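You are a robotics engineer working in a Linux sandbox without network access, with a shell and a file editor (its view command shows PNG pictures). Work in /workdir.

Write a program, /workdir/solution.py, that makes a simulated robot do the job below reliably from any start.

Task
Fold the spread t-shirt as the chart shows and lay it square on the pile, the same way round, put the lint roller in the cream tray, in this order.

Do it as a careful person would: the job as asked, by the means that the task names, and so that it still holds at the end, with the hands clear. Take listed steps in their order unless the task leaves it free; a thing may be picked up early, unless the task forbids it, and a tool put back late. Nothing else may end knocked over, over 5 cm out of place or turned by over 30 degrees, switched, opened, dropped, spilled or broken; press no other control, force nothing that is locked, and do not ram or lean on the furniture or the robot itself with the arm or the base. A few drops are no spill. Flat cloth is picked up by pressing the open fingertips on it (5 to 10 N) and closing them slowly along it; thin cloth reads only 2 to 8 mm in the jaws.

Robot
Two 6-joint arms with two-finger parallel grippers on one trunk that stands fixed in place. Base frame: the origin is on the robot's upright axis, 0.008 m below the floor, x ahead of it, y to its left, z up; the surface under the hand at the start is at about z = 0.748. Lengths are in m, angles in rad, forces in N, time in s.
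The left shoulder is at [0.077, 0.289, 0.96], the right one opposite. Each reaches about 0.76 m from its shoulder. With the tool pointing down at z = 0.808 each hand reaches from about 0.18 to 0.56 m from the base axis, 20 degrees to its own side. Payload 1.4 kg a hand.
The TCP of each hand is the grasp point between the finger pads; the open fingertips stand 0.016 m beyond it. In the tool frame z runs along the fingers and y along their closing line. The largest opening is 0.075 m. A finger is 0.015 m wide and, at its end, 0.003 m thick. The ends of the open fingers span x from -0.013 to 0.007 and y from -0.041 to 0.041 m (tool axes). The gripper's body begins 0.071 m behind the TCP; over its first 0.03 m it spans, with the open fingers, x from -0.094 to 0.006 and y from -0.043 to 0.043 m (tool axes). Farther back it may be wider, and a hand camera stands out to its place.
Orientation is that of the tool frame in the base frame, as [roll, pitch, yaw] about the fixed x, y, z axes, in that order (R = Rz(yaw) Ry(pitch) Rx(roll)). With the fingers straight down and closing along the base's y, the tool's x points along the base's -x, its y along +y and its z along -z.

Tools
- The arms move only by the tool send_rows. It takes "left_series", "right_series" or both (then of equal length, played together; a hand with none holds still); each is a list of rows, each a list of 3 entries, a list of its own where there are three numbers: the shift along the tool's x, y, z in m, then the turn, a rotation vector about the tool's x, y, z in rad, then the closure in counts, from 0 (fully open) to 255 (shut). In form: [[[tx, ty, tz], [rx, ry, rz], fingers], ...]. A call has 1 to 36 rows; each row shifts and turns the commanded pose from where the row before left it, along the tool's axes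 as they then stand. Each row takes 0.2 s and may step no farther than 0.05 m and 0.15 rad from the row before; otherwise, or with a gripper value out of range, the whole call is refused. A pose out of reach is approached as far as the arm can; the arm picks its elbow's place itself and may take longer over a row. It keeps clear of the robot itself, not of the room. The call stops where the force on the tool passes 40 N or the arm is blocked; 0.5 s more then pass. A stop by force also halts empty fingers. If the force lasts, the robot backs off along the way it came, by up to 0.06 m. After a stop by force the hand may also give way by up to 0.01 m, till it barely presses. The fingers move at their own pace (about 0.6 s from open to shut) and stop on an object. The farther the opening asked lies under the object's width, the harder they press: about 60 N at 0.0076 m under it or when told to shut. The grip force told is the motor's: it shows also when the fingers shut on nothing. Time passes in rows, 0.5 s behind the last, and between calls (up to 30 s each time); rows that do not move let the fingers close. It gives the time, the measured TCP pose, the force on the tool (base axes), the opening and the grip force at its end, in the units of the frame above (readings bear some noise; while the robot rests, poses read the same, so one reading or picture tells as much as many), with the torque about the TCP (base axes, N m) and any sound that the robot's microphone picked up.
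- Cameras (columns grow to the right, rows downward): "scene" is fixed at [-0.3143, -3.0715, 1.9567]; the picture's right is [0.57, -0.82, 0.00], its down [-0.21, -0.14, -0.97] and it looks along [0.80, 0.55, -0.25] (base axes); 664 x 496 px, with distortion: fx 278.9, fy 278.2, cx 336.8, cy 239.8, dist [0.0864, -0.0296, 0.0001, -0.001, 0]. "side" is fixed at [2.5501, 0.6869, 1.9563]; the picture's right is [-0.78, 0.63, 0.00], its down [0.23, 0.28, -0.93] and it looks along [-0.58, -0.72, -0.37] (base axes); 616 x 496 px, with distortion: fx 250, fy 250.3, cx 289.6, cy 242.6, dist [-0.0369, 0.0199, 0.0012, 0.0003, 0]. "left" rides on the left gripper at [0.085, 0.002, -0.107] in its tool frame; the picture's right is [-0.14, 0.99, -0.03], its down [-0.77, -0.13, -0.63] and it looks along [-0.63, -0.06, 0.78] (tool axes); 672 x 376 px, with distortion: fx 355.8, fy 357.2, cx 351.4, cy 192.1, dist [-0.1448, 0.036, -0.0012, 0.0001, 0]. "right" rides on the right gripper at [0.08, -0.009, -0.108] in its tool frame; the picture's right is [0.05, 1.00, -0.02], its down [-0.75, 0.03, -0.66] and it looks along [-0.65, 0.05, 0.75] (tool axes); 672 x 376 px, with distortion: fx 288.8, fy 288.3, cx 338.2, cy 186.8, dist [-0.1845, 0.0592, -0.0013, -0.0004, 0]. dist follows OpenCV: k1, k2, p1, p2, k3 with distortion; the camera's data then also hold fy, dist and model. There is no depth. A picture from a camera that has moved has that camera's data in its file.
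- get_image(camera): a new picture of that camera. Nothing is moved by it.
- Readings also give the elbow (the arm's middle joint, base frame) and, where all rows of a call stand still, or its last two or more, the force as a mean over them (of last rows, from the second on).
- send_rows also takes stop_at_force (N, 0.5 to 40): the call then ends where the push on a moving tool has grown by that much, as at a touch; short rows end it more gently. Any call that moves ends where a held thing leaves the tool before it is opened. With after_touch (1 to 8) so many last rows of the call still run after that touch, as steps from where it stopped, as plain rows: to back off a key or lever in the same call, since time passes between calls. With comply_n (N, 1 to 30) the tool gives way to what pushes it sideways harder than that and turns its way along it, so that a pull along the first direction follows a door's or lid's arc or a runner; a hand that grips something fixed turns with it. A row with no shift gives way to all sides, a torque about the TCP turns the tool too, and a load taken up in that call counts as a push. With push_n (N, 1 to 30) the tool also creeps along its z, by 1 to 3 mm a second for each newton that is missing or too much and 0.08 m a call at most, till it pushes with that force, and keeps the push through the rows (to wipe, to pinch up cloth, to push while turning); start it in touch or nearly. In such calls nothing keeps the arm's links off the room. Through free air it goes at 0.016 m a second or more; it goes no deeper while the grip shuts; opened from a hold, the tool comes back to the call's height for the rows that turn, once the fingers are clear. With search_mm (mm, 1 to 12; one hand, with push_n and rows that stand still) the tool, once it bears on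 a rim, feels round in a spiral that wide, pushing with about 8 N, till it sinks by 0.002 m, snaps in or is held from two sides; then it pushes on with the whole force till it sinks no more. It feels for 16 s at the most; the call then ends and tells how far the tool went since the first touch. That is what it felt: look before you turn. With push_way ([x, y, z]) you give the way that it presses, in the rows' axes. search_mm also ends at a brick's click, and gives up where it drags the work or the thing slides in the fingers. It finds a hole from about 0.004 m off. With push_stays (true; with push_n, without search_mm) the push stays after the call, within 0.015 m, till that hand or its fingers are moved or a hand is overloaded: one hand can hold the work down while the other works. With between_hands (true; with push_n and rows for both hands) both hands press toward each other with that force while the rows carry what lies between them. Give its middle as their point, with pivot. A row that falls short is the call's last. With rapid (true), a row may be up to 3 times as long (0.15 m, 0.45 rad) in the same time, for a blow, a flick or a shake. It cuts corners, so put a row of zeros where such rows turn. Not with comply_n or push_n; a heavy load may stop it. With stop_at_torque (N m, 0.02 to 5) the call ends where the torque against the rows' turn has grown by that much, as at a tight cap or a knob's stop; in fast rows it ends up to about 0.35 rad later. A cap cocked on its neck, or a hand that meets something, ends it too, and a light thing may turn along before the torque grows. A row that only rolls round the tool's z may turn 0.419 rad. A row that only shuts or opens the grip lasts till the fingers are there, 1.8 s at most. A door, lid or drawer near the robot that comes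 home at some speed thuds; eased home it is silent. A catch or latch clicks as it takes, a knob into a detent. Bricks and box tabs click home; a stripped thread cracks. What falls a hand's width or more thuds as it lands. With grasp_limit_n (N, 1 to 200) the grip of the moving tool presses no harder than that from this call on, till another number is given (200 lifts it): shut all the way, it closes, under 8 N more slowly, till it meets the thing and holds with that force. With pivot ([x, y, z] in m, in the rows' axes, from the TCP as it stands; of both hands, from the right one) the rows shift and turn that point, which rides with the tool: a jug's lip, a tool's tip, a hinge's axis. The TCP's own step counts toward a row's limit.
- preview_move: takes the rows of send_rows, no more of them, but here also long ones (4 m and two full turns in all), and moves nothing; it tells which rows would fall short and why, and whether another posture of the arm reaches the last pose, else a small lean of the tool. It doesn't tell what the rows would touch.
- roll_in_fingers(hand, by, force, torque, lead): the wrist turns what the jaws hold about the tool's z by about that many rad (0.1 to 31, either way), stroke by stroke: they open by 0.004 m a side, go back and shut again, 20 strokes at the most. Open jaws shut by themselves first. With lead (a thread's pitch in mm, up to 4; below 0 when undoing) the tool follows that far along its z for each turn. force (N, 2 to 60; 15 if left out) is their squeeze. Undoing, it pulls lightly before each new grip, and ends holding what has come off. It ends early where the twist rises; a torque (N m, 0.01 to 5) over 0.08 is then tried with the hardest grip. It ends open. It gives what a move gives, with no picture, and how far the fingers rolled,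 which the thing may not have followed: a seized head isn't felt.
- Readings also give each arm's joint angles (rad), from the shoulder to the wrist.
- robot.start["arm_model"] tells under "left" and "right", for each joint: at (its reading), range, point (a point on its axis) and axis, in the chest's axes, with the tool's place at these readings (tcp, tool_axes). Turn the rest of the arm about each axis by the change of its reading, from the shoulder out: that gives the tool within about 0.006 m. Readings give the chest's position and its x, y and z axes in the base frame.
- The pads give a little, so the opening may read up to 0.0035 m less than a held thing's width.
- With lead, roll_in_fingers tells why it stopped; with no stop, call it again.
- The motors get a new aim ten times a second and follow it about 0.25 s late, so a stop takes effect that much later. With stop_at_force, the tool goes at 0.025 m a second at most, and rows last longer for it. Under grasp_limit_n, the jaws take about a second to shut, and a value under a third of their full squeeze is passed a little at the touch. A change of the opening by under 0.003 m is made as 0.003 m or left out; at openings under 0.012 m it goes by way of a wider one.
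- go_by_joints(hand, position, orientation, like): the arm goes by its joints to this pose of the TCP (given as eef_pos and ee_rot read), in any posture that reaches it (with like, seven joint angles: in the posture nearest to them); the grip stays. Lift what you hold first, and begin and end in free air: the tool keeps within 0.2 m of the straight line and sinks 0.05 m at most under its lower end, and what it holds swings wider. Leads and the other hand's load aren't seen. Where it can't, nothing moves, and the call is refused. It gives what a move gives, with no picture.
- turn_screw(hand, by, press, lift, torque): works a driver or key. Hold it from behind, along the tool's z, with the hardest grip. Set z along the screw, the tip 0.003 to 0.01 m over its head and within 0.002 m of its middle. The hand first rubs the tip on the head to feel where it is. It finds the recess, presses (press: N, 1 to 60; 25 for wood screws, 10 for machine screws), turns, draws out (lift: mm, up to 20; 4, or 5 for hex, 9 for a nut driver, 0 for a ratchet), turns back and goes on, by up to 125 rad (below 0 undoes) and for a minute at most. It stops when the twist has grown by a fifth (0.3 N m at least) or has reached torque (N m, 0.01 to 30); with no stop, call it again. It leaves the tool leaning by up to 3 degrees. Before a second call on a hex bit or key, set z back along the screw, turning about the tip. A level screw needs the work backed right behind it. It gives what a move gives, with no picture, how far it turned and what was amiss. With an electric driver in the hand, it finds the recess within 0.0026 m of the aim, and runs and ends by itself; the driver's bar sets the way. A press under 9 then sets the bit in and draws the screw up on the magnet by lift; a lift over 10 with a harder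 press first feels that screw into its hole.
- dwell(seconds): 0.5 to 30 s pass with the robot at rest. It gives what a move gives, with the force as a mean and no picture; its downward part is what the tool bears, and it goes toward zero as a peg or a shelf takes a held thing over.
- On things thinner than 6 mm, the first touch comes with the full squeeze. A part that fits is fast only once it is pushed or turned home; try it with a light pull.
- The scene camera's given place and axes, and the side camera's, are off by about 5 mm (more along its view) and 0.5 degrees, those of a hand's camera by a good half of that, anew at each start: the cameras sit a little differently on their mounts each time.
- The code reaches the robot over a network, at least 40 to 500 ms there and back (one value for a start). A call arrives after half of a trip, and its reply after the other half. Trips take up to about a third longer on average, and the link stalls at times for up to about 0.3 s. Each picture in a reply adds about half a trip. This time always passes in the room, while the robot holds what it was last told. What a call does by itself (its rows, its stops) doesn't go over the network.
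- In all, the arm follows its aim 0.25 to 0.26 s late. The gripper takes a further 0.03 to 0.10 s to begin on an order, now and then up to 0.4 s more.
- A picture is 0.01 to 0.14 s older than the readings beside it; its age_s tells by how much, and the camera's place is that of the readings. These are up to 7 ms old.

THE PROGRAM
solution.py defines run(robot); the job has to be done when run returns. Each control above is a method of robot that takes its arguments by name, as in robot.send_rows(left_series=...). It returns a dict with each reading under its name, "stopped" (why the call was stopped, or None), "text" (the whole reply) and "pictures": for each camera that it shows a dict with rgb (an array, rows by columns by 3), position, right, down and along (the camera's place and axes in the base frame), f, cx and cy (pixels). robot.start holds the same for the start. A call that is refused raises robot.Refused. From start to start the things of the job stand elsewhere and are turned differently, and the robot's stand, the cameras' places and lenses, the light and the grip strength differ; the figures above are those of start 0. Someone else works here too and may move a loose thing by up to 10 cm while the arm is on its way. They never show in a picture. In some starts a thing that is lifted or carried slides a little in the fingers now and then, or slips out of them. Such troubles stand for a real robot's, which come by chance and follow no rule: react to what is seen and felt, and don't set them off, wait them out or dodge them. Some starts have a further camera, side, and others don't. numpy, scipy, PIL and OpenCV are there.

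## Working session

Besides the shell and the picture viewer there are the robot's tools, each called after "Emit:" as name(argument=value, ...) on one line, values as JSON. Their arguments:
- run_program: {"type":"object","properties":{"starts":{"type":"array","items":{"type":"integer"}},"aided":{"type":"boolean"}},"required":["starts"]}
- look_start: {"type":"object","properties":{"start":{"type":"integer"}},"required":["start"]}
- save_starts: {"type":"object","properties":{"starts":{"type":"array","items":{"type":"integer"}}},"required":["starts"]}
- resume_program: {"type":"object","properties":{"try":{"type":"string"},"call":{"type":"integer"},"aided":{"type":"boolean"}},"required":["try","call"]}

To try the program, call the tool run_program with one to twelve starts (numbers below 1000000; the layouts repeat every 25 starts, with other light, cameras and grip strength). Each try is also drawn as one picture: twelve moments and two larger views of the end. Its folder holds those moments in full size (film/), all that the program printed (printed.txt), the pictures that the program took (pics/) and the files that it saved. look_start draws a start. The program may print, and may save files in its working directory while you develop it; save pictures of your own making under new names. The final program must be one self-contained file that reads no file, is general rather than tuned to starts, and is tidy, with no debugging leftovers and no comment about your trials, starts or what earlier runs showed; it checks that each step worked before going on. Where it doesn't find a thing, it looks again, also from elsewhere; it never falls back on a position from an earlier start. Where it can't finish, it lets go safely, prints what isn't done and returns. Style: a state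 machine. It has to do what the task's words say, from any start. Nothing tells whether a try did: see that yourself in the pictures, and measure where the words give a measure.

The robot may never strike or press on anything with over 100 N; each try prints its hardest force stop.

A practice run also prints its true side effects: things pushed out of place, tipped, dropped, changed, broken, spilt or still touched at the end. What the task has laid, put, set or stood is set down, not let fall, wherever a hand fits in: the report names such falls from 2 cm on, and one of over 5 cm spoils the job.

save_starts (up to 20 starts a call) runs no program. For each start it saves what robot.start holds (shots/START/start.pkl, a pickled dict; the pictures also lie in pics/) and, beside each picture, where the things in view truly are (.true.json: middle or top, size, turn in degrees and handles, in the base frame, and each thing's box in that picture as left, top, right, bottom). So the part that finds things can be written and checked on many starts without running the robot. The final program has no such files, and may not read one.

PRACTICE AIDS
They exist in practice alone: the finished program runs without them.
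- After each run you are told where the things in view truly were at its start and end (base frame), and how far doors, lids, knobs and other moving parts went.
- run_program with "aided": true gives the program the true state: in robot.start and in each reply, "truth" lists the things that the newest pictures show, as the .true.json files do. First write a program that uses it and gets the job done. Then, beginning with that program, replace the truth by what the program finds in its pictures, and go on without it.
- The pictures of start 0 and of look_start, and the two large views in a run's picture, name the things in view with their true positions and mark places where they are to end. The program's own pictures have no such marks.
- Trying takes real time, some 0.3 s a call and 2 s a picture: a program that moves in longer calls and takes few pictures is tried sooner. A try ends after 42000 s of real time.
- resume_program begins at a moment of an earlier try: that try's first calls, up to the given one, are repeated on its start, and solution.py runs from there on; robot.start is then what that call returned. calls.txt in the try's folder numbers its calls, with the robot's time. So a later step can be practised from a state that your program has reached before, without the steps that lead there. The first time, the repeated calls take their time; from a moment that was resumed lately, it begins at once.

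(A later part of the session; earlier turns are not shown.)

View /tmp/a.png

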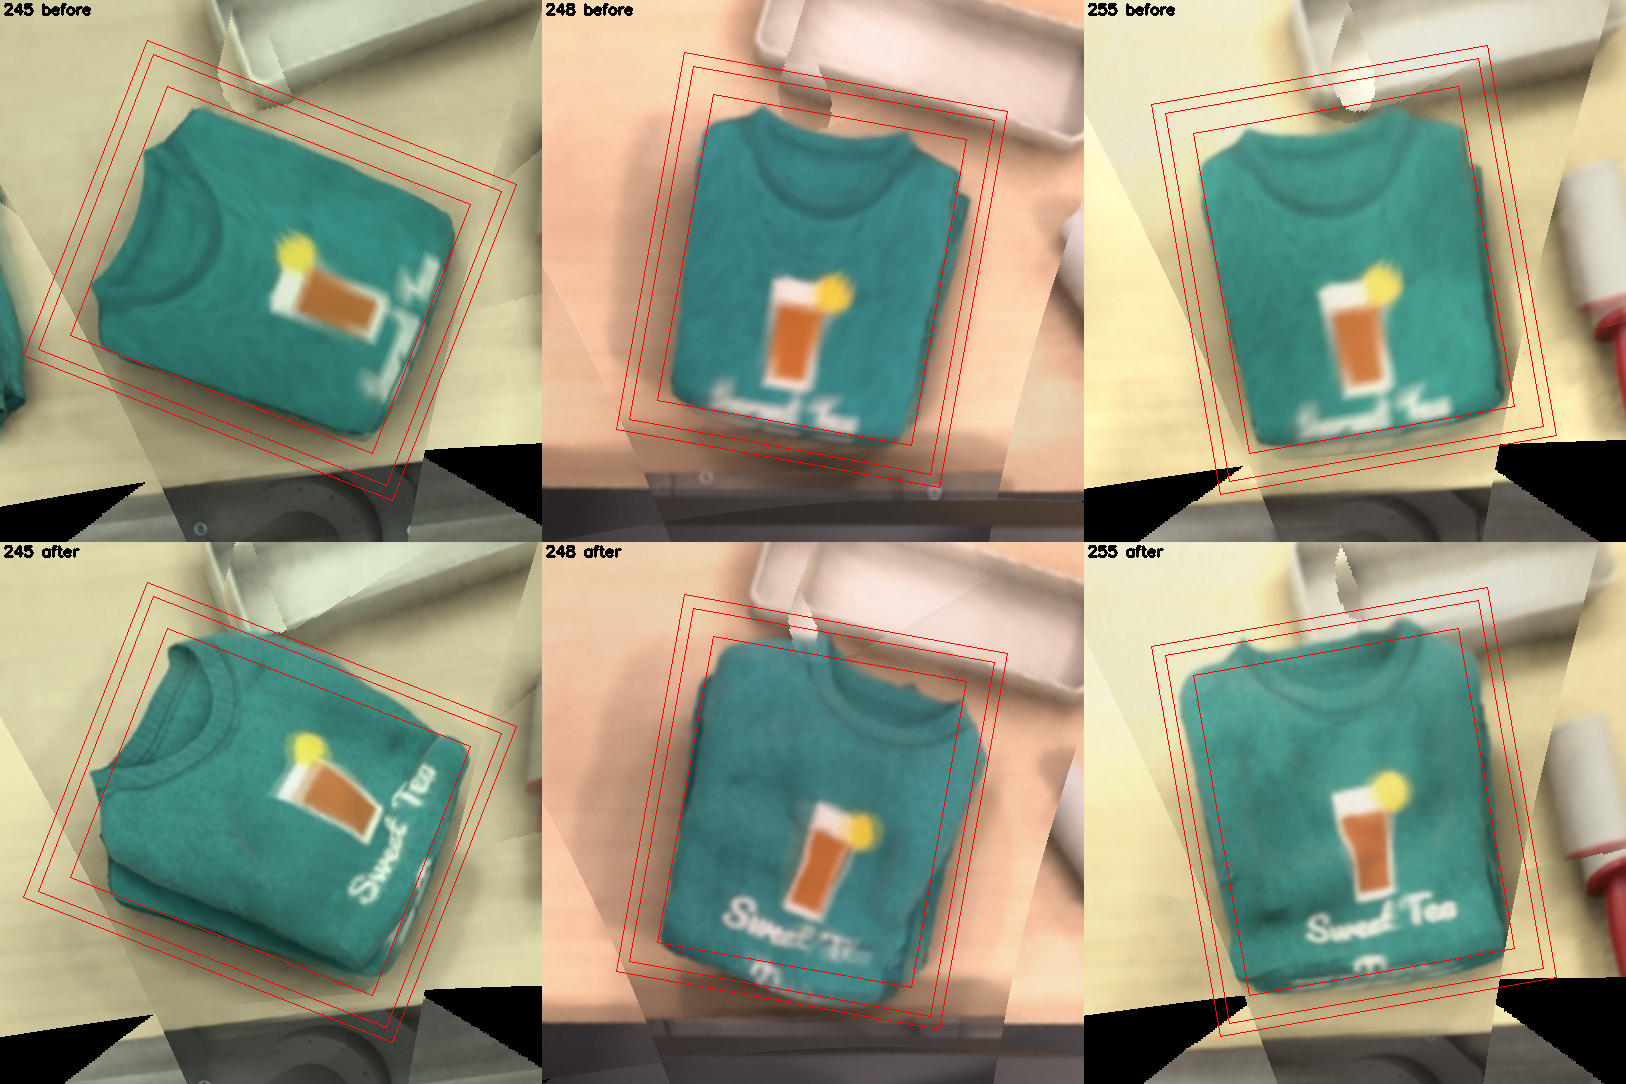

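View /workdir/runs/054_start255/film.png

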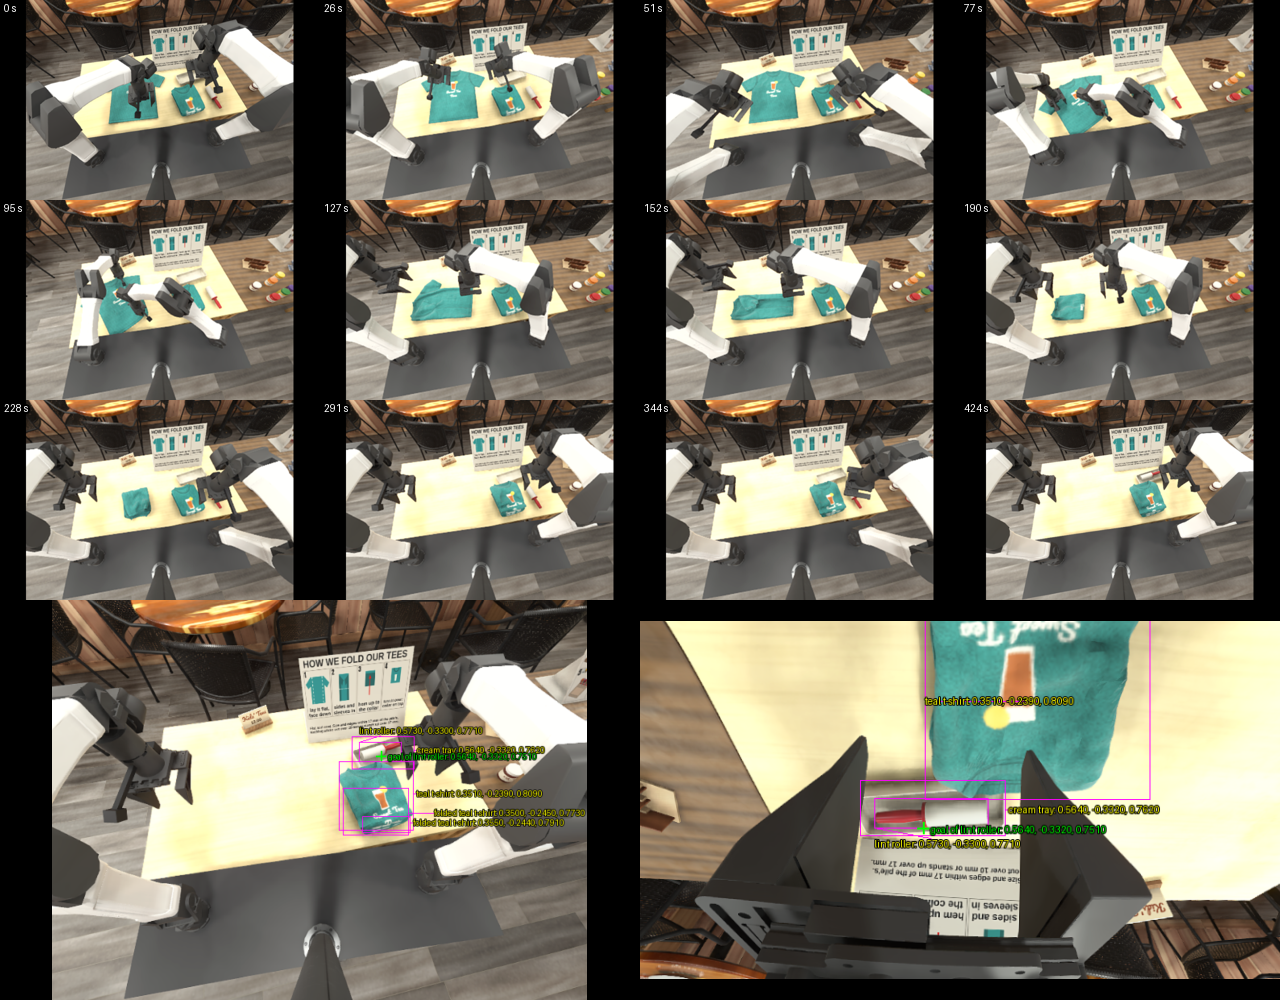

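```bash
cd /workdir && sed -n 1,520p solution.py
```

```text
import re
from collections import Counter
from contextlib import suppress

import cv2
import numpy as np
from scipy import ndimage
from scipy.linalg import block_diag
from scipy.optimize import least_squares, lsq_linear
from scipy.spatial.transform import Rotation

HANDS = ("left", "right")
SIDE = {"left": 1.0, "right": -1.0}
OTHER = {"left": "right", "right": "left"}
UP = np.array([0.0, 0.0, 1.0])
TOOL_DOWN = np.diag([-1.0, 1.0, -1.0])
TIP = 0.016         # the fingertips' distance beyond the TCP
WIDEST = 0.075      # the largest opening
ROW_TIME = 0.2
CLOTH_GRIP = 80.0
QUARTER = np.pi / 2


class Trouble(Exception):
    """A step that cannot be completed."""


class Unreachable(Trouble):
    """A move that the arms can't make; nothing has moved."""


class Slip(Trouble):
    """What a hand held has left its fingers."""


class Blocked(Trouble):
    """A move that has been stopped on its way."""


class Missed(Trouble):
    """A grip that has caught too little; the thing still lies where it was."""


class NotFound(Trouble):
    """A thing that the pictures don't show as it should be."""


def first_that_works(attempt, options):
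    """The result of the first option that is within the arms' reach."""
    problem = Unreachable("there is no way to get there")
    for option in options:
        try:
            return attempt(option)
        except Unreachable as error:
            problem = error
    raise problem


# ---------------------------------------------------------------- geometry

def unit(v):
    v = np.asarray(v, float)
    return v / max(np.linalg.norm(v), 1e-12)


def norm(v):
    return float(np.linalg.norm(v))


def rot(v):
    """The rotation matrix of a rotation vector."""
    x, y, z = v
    angle = (x * x + y * y + z * z) ** 0.5
    if angle < 1e-12:
        return np.eye(3)
    k = np.array([[0, -z, y], [z, 0, -x], [-y, x, 0]]) / angle
    return np.eye(3) + np.sin(angle) * k + (1 - np.cos(angle)) * k @ k


def rotvec(R):
    return Rotation.from_matrix(R).as_rotvec()


def skew(v):
    """Cross-product matrices of one or many vectors."""
    return np.cross(np.eye(3), np.asarray(v)[..., None, :])


def way(angle):
    """The level unit vector (x, y) at a heading."""
    return np.array([np.cos(angle), np.sin(angle)])


def heading_of(v):
    return float(np.arctan2(v[1], v[0]))


def left_of(v):
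    return np.array([-v[1], v[0]])


def wrap(angle):
    return (angle + np.pi) % (2 * np.pi) - np.pi


def at_height(xy, z):
    return np.array([xy[0], xy[1], z], float)


def reflected(point, a, b):
    """A point's mirror image in the line through a and b."""
    normal = left_of(unit(b - a))
    return point[:2] - 2 * normal * (normal @ (point[:2] - a))


def ease(share):
    share = np.clip(share, 0.0, 1.0)
    return share * share * (3 - 2 * share)


def tool_axes(heading, lean=(0.0, 0.0)):
    """Fingers down and camera facing a heading, then the fingers swung toward `lean` by its length."""
    return rot([lean[1], -lean[0], 0.0]) @ rot([0.0, 0.0, heading]) @ TOOL_DOWN


class Frame:
    """A place and heading on the table."""

    def __init__(self, origin, heading):
        self.origin, self.heading = np.array(origin[:2], float), float(heading)
        self.ahead = way(heading)
        self.left = left_of(self.ahead)

    def at(self, ahead, left=0.0):
        return self.origin + np.multiply.outer(ahead, self.ahead) + np.multiply.outer(left, self.left)

    def of(self, points):
        return (np.asarray(points)[..., :2] - self.origin) @ np.c_[self.ahead, self.left]

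    def moved(self, ahead, left=0.0, turn=0.0):
        return Frame(self.at(ahead, left), self.heading + turn)

    def toward(self, goal, share):
        return Frame(self.origin + share * (goal.origin - self.origin),
                     self.heading + share * (goal.heading - self.heading))


# ---------------------------------------------------------------- arms

class Arm:
    """One arm's chain, and how its true pose differs from what the motors read.

    `errors` holds six joint offsets, the turn and shift of the arm's foot, the turn and shift of the
    hand camera on its bracket, and three link lengths. They are found from the arm's own pictures.
    """
    JOINTS = [0, 1, 3, 4, 5, 6]
    LEAST_BEND = 0.6    # of the elbow
    SPREAD = np.r_[0.005, 0.01, 0.012, 0.07, 0.03, 0.02, [0.003] * 3, [0.004] * 3, [0.003] * 9]
    SAG = np.array([0.0, 0.9, 0.8, 5.1, 3.6, 0.0]) * 1e-3      # rad per N m of the arm's weight
    PLAY = np.array([0.0, 0.0, 0.0, 2.6, 2.6, 2.0]) * 1e-3     # rad, taken up by that weight
    STIFFNESS = np.array([80.0, 80.0, 80.0, 10.0, 10.0, 10.0])  # N m per rad

    def __init__(self, start, hand):
        model = start["arm_model"][hand]
        chest, origin = np.array(start["chest axes"]).T, np.array(start["chest position"])
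        self.hand = hand
        self.home = np.array(model["at"])[self.JOINTS]
        self.low, self.high = np.array(model["range"])[self.JOINTS].T
        self.low, self.high = self.low + 0.06, self.high - 0.06
        self.low[2] = max(self.low[2], self.LEAST_BEND)
        self.points = np.array(model["point"])[self.JOINTS] @ chest.T + origin
        self.axes = np.array([unit(a) for a in np.array(model["axis"])[self.JOINTS] @ chest.T])
        self.home_tcp = chest @ np.array(model["tcp"]) + origin
        self.home_axes = Rotation.from_matrix(chest @ np.array(model["tool_axes"]).T).as_matrix()
        self.foot = self.points[0, :2]
        self.set_errors(np.zeros(len(self.SPREAD)))
        self.read(start)
        self.halt()
        self.gap = WIDEST

    def read(self, reply):
        hand = self.hand
        self.reading = (np.array(reply[hand + "_eef_pos"]),
                        Rotation.from_euler("xyz", reply[hand + "_ee_rot"]).as_matrix())
        self.joints = np.array(reply[hand + "_joint angles"])[self.JOINTS]
        self.opening = reply[hand + "_opening"]
        self.force = np.array(reply[hand + "_contact_force"])

    def halt(self):
        """After a stop, the aim is where the arm has got to."""
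        self.aim, self.aim_joints = self.reading, self.joints

    def set_errors(self, errors):
        self.errors = errors
        ahead = self.home * (0.3, 1, 1, 1, 1, 0.3)
        self.drift = self.chain(ahead + errors[:6])[0] - self.chain(ahead)[0]

    def chain(self, q):
        """The TCP, the tool's axes, and each joint's point and axis."""
        R, t = np.eye(3), np.zeros(3)
        points, axes = [], []
        for point, axis, angle in zip(self.points, self.axes, q - self.home):
            points.append(R @ point + t)
            axes.append(R @ axis)
            turn = rot(axis * angle)
            t = t + R @ (point - turn @ point)
            R = R @ turn
        return R @ self.home_tcp + t, R @ self.home_axes, np.array(points), np.array(axes)

    def true_chain(self, q):
        """Like chain, for where the arm truly is when its motors read q."""
        p, R, points, axes = self.chain(q)
        centres = np.array([points[0], points[1:3].mean(0), points[2:4].mean(0), points[4], points[5],
                            p + R @ [-0.035, 0.0, -0.09]])
        weights = 9.8 * np.array([0.0, 1.2, 1.0, 0.45, 0.4, 0.6])[:, None]
        levers = np.cumsum((weights * centres)[::-1], 0)[::-1] - np.cumsum(weights[::-1], 0)[::-1] * points
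        load = axes[:, 1] * levers[:, 0] - axes[:, 0] * levers[:, 1]
        p, R, points, axes = self.chain(q + self.errors[:6] + self.SAG * load + self.PLAY * np.tanh(load / 0.1))
        links = points[2:5] - points[1:4]
        p = p + self.errors[18:] / np.linalg.norm(links, axis=1) @ links
        turn = rot(self.errors[6:9])
        shift = self.home_tcp - turn @ self.home_tcp + self.errors[9:12] - self.drift
        return turn @ p + shift, turn @ R, points @ turn.T + shift, axes @ turn.T

    def tip_pose(self, q):
        """The true point between the fingertips, and the tool's true axes."""
        p, R = self.true_chain(q)[:2]
        return p + TIP * R[:, 2], R

    def pressing(self, q, force):
        """The motor aims at which the soft arm, held at q, bears down with that force."""
        p, R, points, axes = self.true_chain(q)
        return q - force * np.cross(axes, p + TIP * R[:, 2] - points)[:, 2] / self.STIFFNESS

    def camera_pose(self, q, mount):
        p, R = self.true_chain(q)[:2]
        return p + R @ (mount[0] + self.errors[15:18]), R @ mount[1] @ rot(self.errors[12:15])


class Body:
    """An arm with its hand and camera at some motor angles, as balls."""
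    # The hand's parts as capsules in the tool's axes: motor, jaw guide, camera and fingers.
    HAND = np.concatenate([np.linspace(a, b, 6) for a, b in [
        ((-0.044, 0, -0.19), (-0.044, 0, -0.1)), ((-0.044, -0.02, -0.085), (-0.044, 0.02, -0.085)),
        ((0, 0, -0.1), (0.095, 0, -0.12)), ((-0.02, 0, -0.05), (0, 0, 0))]])
    RADII = np.repeat([0.05, 0.06, 0.05, 0.04, 0.048, 0.027, 0.025], 6)
    MOVED_BY = np.arange(6) < np.repeat([2, 3, 4, 6, 6, 6, 6], 6)[:, None]
    BEYOND_ELBOW, BULK, GUARDED = np.r_[6:42], np.r_[6:36], np.r_[6:30, 36:42]
    # The trunk's plate, mast and arm mounts, as boxes from corner to corner with rounded skins.
    TRUNK = (np.array([(-0.2, -0.42, 0.865), (-0.04, 0, 0.9), (0.06, 0.3, 0.9), (0.06, -0.3, 0.9)]),
             np.array([(0.158, 0.42, 0.897), (-0.04, 0, 1.3), (0.06, 0.3, 0.96), (0.06, -0.3, 0.96)]))
    SKIN = np.array([0.006, 0.05, 0.065, 0.065])

    def __init__(self, arm, q):
        self.arm, self.q = arm, q
        self.p, self.R, self.points, self.axes = chain = arm.true_chain(q)
        self.balls = self.centres(*chain[:3])

    def centres(self, p, R, points):
        return np.r_[np.linspace(points[1:4], points[2:5], 6, axis=1).reshape(-1, 3), p + self.HAND @ R.T]

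    def slopes(self, balls, directions):
        """How fast each joint moves these balls in these directions."""
        speeds = np.cross(self.axes, self.balls[balls, None] - self.points)
        return np.einsum("njk,nk->nj", speeds, directions) * self.MOVED_BY[balls]

    def overlaps(self, centres, balls, low, high, skin):
        """Which of the balls reach into which boxes, how deep, and the way out."""
        away = centres[balls, None] - np.clip(centres[balls, None], low, high)
        distance = np.linalg.norm(away, axis=2) + 1e-9
        depth = self.RADII[balls, None] + skin - distance
        i, j = np.nonzero(depth > 0)
        return balls[i], j, depth[i, j], away[i, j] / distance[i, j, None]

    def hindrances(self, table, margin):
        """Slopes and depths of overlaps with table and trunk, also as the robot's own guard reckons them."""
        as_read = self.centres(*self.arm.chain(self.q)[:3])
        bare, with_things = (1, 1, table), (1, -0.25, table + 0.052)
        for case in ((self.balls, self.BEYOND_ELBOW, *self.TRUNK, self.SKIN),
                     (as_read, self.GUARDED, *self.TRUNK, self.SKIN + margin),
                     (self.balls, self.BULK, (-1, -1, 0), (bare, with_things), 0.0)):
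            balls, _, depths, directions = self.overlaps(*case)
            if len(balls):
                yield self.slopes(balls, directions), depths

    def wishes(self, pose, point):
        """Slopes and misses: a point of the tool is to be in place, and its axes as near to the pose's as may be."""
        at = self.p + self.R @ point
        yield np.cross(self.axes, at - self.points).T, pose.tip - at
        yield 0.02 * self.axes.T, 0.02 * rotvec(pose.R @ self.R.T)
        yield 0.2 * pose.level * np.cross(self.axes, self.R[:, 1])[:, 2:].T, 0.2 * pose.level * (pose.R - self.R)[2:, 1]


# ---------------------------------------------------------------- pictures

class View:
    """A hand camera's picture with the camera's true pose (columns of R: right, down, along)."""

    def __init__(self, picture, arm, other):
        self.rgb = np.ascontiguousarray(picture["rgb"], dtype=np.uint8)
        self.K = np.array([[picture["f"], 0, picture["cx"]],
                           [0, picture.get("fy", picture["f"]), picture["cy"]], [0, 0, 1.0]])
        self.dist = np.array(picture.get("dist", np.zeros(5)), float)
        self.arm, self.joints, self.opening = arm, arm.joints, arm.opening
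        self.other, self.other_joints = other, other.joints
        p, R = arm.chain(arm.joints)[:2]
        axes = Rotation.from_matrix(np.array([picture[k] for k in ("right", "down", "along")]).T)
        self.mount = (R.T @ (np.array(picture["position"]) - p), R.T @ axes.as_matrix())
        self.paints = {}
        self.place()

    def painted(self, paint):
        """The picture as marked by a function that picks pixels."""
        if paint.__name__ not in self.paints:
            self.paints[paint.__name__] = paint(self)
        return self.paints[paint.__name__].astype(np.float32)

    def place(self):
        """Set the pose from the arm's errors, and mark the pixels that the robot doesn't hide."""
        self.p, self.R = self.arm.camera_pose(self.joints, self.mount)
        p, R = self.arm.true_chain(self.joints)[:2]
        hidden = np.zeros(self.rgb.shape[:2], np.uint8)
        half = self.opening / 2
        finger = [(-0.007, 0.003, 0.004, 0.018), (-0.024, 0.004, 0.012, -0.01), (-0.07, 0.006, 0.034, -0.062),
                  (-0.07, 0.006, 0.034, -0.085)]
        solids = [[(x, side * y, z) for x0, x1, thick, z in finger for x in (x0, x1) for y in (half, half + thick)]
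                  for side in (-1, 1)]
        solids.append([(x, y, z) for x in (-0.094, 0.008) for y in np.linspace(-0.058, 0.058, 5)
                       for z in (-0.068, -0.11)])
        for solid in solids:
            pixels = self.project(p + np.array(solid) @ R.T)[0]
            cv2.fillConvexPoly(hidden, cv2.convexHull(pixels.astype(np.int32)), 1)
        hidden = cv2.dilate(hidden, cv2.getStructuringElement(cv2.MORPH_ELLIPSE, (25, 25)))
        centres = Body(self.other, self.other_joints).balls
        depths = (centres - self.p) @ self.R[:, 2]
        for centre, pixel, depth, radius in zip(centres, self.project(centres)[0], depths, Body.RADII):
            if depth > 0.45 * norm(centre - self.p):
                size = 1.15 * self.K[0, 0] * (radius + 0.012) / depth
                cv2.circle(hidden, (int(pixel[0]), int(pixel[1])), int(size), 1, -1)
        self.clear = hidden == 0

    def normal(self, pixels):
        """Pixels as undistorted coordinates at unit depth."""
        pixels = np.asarray(pixels, float).reshape(-1, 1, 2)
        rounds = (cv2.TERM_CRITERIA_COUNT, 30, 0)
        return cv2.undistortPointsIter(pixels, self.K, self.dist, None, None, rounds).reshape(-1, 2)

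    def project(self, points):
        """The pixels of points, and which of them lie in the picture."""
        c = (np.asarray(points, float).reshape(-1, 3) - self.p) @ self.R
        depth = np.maximum(c[:, 2], 1e-3)
        x, y = np.clip(c[:, 0] / depth, -3, 3), np.clip(c[:, 1] / depth, -3, 3)
        k1, k2, p1, p2, k3 = self.dist
        r = np.minimum(x * x + y * y, 3.0)
        gain = 1 + r * (k1 + r * (k2 + r * k3))
        u = self.K[0, 0] * (x * gain + 2 * p1 * x * y + p2 * (r + 2 * x * x)) + self.K[0, 2]
        v = self.K[1, 1] * (y * gain + p1 * (r + 2 * y * y) + 2 * p2 * x * y) + self.K[1, 2]
        rows, columns = self.rgb.shape[:2]
        inside = (c[:, 2] > 0.02) & (r < 3.0) & (u >= 1) & (v >= 1) & (u <= columns - 2) & (v <= rows - 2)
        return np.c_[u, v], inside

    def sample(self, image, points):
        """An image's values at a grid of points, and which of the points are in plain sight."""
        pixels, inside = self.project(points)
        pixels = pixels.reshape(points.shape[:2] + (2,)).astype(np.float32)
        clear = cv2.remap(self.clear.astype(np.uint8), pixels, None, cv2.INTER_NEAREST) > 0
        return cv2.remap(image, pixels, None, cv2.INTER_LINEAR), clear & inside.reshape(clear.shape)


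def feature_tracks(views):
    """Features seen in several pictures, as arrays: picture, feature, undistorted place."""
    sift = cv2.SIFT_create(1500, contrastThreshold=0.015, enable_precise_upscale=True)
    places, looks = [], []
    for view in views:
        keys, look = sift.detectAndCompute(cv2.cvtColor(view.rgb, cv2.COLOR_RGB2GRAY), view.clear.astype(np.uint8))
        enough = len(keys) > 20
        places.append(view.normal([k.pt for k in keys]) if enough else None)
        looks.append(np.sqrt(look / look.sum(1, keepdims=True)) if enough else None)
    parent = {}

    def root(item):
        while parent.setdefault(item, item) != item:
            item = parent[item]
        return item

    usable = [i for i, look in enumerate(looks) if look is not None]
    for i, j in [(i, j) for i in usable for j in usable if j < i]:
        alike = looks[i] @ looks[j].T
        best, top = alike.argmax(1), np.partition(alike, -2, axis=1)[:, -2:]
        mine = np.nonzero((1 - top[:, 1] < 0.62 * (1 - top[:, 0]))
                          & (alike.argmax(0)[best] == np.arange(len(best))))[0]
        if len(mine) < 12:
            continue
        fits = cv2.findEssentialMat(places[i][mine], places[j][best[mine]], np.eye(3), cv2.RANSAC, 0.999, 0.003)[1]
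        if fits is not None and fits.sum() >= 12:
            for k in mine[fits[:, 0] > 0]:
                parent[root((i, k))] = root((j, best[k]))
    groups = {}
    for item in list(parent):
        groups.setdefault(root(item), []).append(item)
    tracks = [g for g in groups.values() if len({i for i, _ in g}) == len(g)]
    if len(tracks) < 100:
        raise NotFound("the pictures show too little to tell where the hands truly are")
    return (np.array([i for g in tracks for i, _ in g]), np.array([n for n, g in enumerate(tracks) for _ in g]),
            np.array([places[i][k] for g in tracks for i, k in g]))


def calibrate(arms, views):
    """Fit both arms' errors to their pictures (a bundle adjustment); return the well-seen points."""
    shot, feature, seen = feature_tracks(views)
    count, per_arm, gain = feature.max() + 1, len(Arm.SPREAD), 660.0
    slack = np.array([0.001, 0.001, 0.002, 0.0009, 0.0009, 0.0007])
    unknown = np.zeros(2 * per_arm + 6 * len(views))

    def poses(values):
        for hand, errors in zip(HANDS, values[:2 * per_arm].reshape(2, -1)):
            arms[hand].set_errors(errors * Arm.SPREAD)
        own = values[2 * per_arm:].reshape(-1, 6) * slack
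        p, R = map(np.array, zip(*[v.arm.camera_pose(v.joints, v.mount) for v in views]))
        return p + own[:, 3:], Rotation.from_rotvec(own[:, :3]).as_matrix() @ R

    def pose_slopes(values):
        p0, R0 = poses(values)
        columns = []
        for step in 0.01 * np.eye(len(values))[:2 * per_arm]:
            p, R = poses(values + step)
            columns.append(np.c_[rotvec(R @ R0.transpose(0, 2, 1)), p - p0].ravel() / 0.01)
        return np.c_[np.array(columns).T, np.diag(np.tile(slack, len(views)))]

    def summed(index, size, terms):
        total = np.zeros((size,) + terms.shape[1:])
        np.add.at(total, index, terms)
        return total

    # A feature is a direction from its first camera and an inverse distance along it.
    p, R = poses(unknown)
    first = np.unique(feature, return_index=True)[1]
    origin = p[shot[first]]
    ray = np.einsum("nij,nj->ni", R[shot[first]], np.c_[seen[first], np.ones(count)])
    ray /= np.linalg.norm(ray, axis=1, keepdims=True)
    nearness = np.clip(-ray[:, 2] / 0.33, 0.5, 5)
    for turn in range(30):
        if turn % 6 == 0:
            slopes = pose_slopes(unknown)
        p, R = poses(unknown)
        baseline = origin[feature] - p[shot]
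        toward = ray[feature] + nearness[feature, None] * baseline
        c = np.einsum("nji,nj->ni", R[shot], toward)
        depth = np.maximum(c[:, 2:], 0.05)
        miss = (c[:, :2] / depth - seen) * gain
        size, allowed = np.linalg.norm(miss, axis=1), max(1.5, 60 * 0.7 ** turn)
        weight = 1.5 / allowed / np.sqrt(1 + (size / allowed) ** 2)
        by_c = np.concatenate([np.eye(2) / depth[:, :, None], -(c[:, :2] / depth ** 2)[:, :, None]], 2)
        by_toward = by_c @ R[shot].transpose(0, 2, 1) * (gain * weight)[:, None, None]
        miss = (miss * weight[:, None])[:, :, None]
        across = np.cross(ray, [0.1, 0.3, 0.9])
        across /= np.linalg.norm(across, axis=1, keepdims=True)
        upward = np.cross(ray, across)
        by_point = by_toward @ np.stack([across[feature], upward[feature], baseline], 2)
        by_pose = np.concatenate([by_toward @ skew(toward), -by_toward * nearness[feature, None, None]], 2)
        point_t, pose_t = by_point.transpose(0, 2, 1), by_pose.transpose(0, 2, 1)
        inverse = np.linalg.inv(summed(feature, count, point_t @ by_point) + 0.2 / allowed ** 2 * np.eye(3))
        point_pull = summed(feature, count, point_t @ miss).ravel()
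        link = np.zeros((len(views), 6, count, 3))
        link[shot, :, feature, :] = pose_t @ by_point
        eased = np.einsum("anj,njk->ank", link.reshape(-1, count, 3), inverse).reshape(-1, 3 * count)
        link = link.reshape(-1, 3 * count)
        stiff = block_diag(*summed(shot, len(views), pose_t @ by_pose)) - eased @ link.T
        pull = summed(shot, len(views), pose_t @ miss).ravel() - eased @ point_pull
        step = -np.linalg.solve(slopes.T @ stiff @ slopes + np.eye(len(unknown)), slopes.T @ pull + unknown)
        unknown = unknown + step
        move = -np.einsum("nij,nj->ni", inverse, (point_pull + link.T @ (slopes @ step)).reshape(-1, 3))
        ray = ray + across * move[:, :1] + upward * move[:, 1:2]
        ray /= np.linalg.norm(ray, axis=1, keepdims=True)
        nearness = np.clip(nearness + move[:, 2], 0.0, 10.0)
    if np.mean(size < 3) < 0.6:
        raise NotFound("the hand cameras' pictures don't agree with each other")
    for view, position, axes in zip(views, *poses(unknown)):
        view.place()
        view.p, view.R = position, axes
    distance = 1 / np.maximum(nearness, 0.01)
    good = (summed(feature, count, 1.0 * (size > 3)) == 0) & (np.sqrt(inverse[:, 2, 2]) * distance ** 2 < 0.004)
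    return (origin + ray * distance[:, None])[good]


def level(arms, views, points, flat):
    """Tip the arms' common frame until the `flat` points lie level; return all points and that level."""
    centre = np.median(flat, 0)
    d = flat - centre
    slope_x, slope_y, rise = least_squares(lambda k: np.r_[d[:, :2] @ k[:2] + k[2] - d[:, 2], 0.1 * k[:2]],
                                           np.zeros(3), loss="cauchy", f_scale=0.0015).x
    turn = rot([-slope_y, slope_x, 0.0])
    for arm in arms.values():
        errors, anchor = arm.errors.copy(), arm.home_tcp - arm.drift - centre
        errors[6:9], errors[9:12] = rotvec(turn @ rot(errors[6:9])), turn @ (anchor + errors[9:12]) - anchor
        arm.set_errors(errors)
    for view in views:
        view.p, view.R = turn @ (view.p - centre) + centre, turn @ view.R
    return (points - centre) @ turn.T + centre, centre[2] + rise


# ---------------------------------------------------------------- finding cloth

def teal(view):
    """The pixels that show the shirts' cloth."""
    red, green, blue = cv2.split(cv2.GaussianBlur(view.rgb.astype(np.float32), (0, 0), 0.8))
    return (green - red > 0.1 * (green + red) + 3) & (blue - red > 0.03 * (blue + red))


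def cloth(view):
    """The pixels of the shirts with their prints."""
    plain = teal(view) & view.clear
    return ndimage.binary_fill_holes(cv2.morphologyEx(plain.astype(np.uint8), cv2.MORPH_CLOSE, disc(4)))


def folded(view):
    """The pixels of folded shirts, whose print may run over their edge."""
    plain = cv2.morphologyEx(view.painted(cloth).astype(np.uint8), cv2.MORPH_OPEN, disc(1))
    for contour in cv2.findContours(plain, cv2.RETR_EXTERNAL, cv2.CHAIN_APPROX_SIMPLE)[0]:
        cv2.fillConvexPoly(plain, cv2.convexHull(contour), 1)
```

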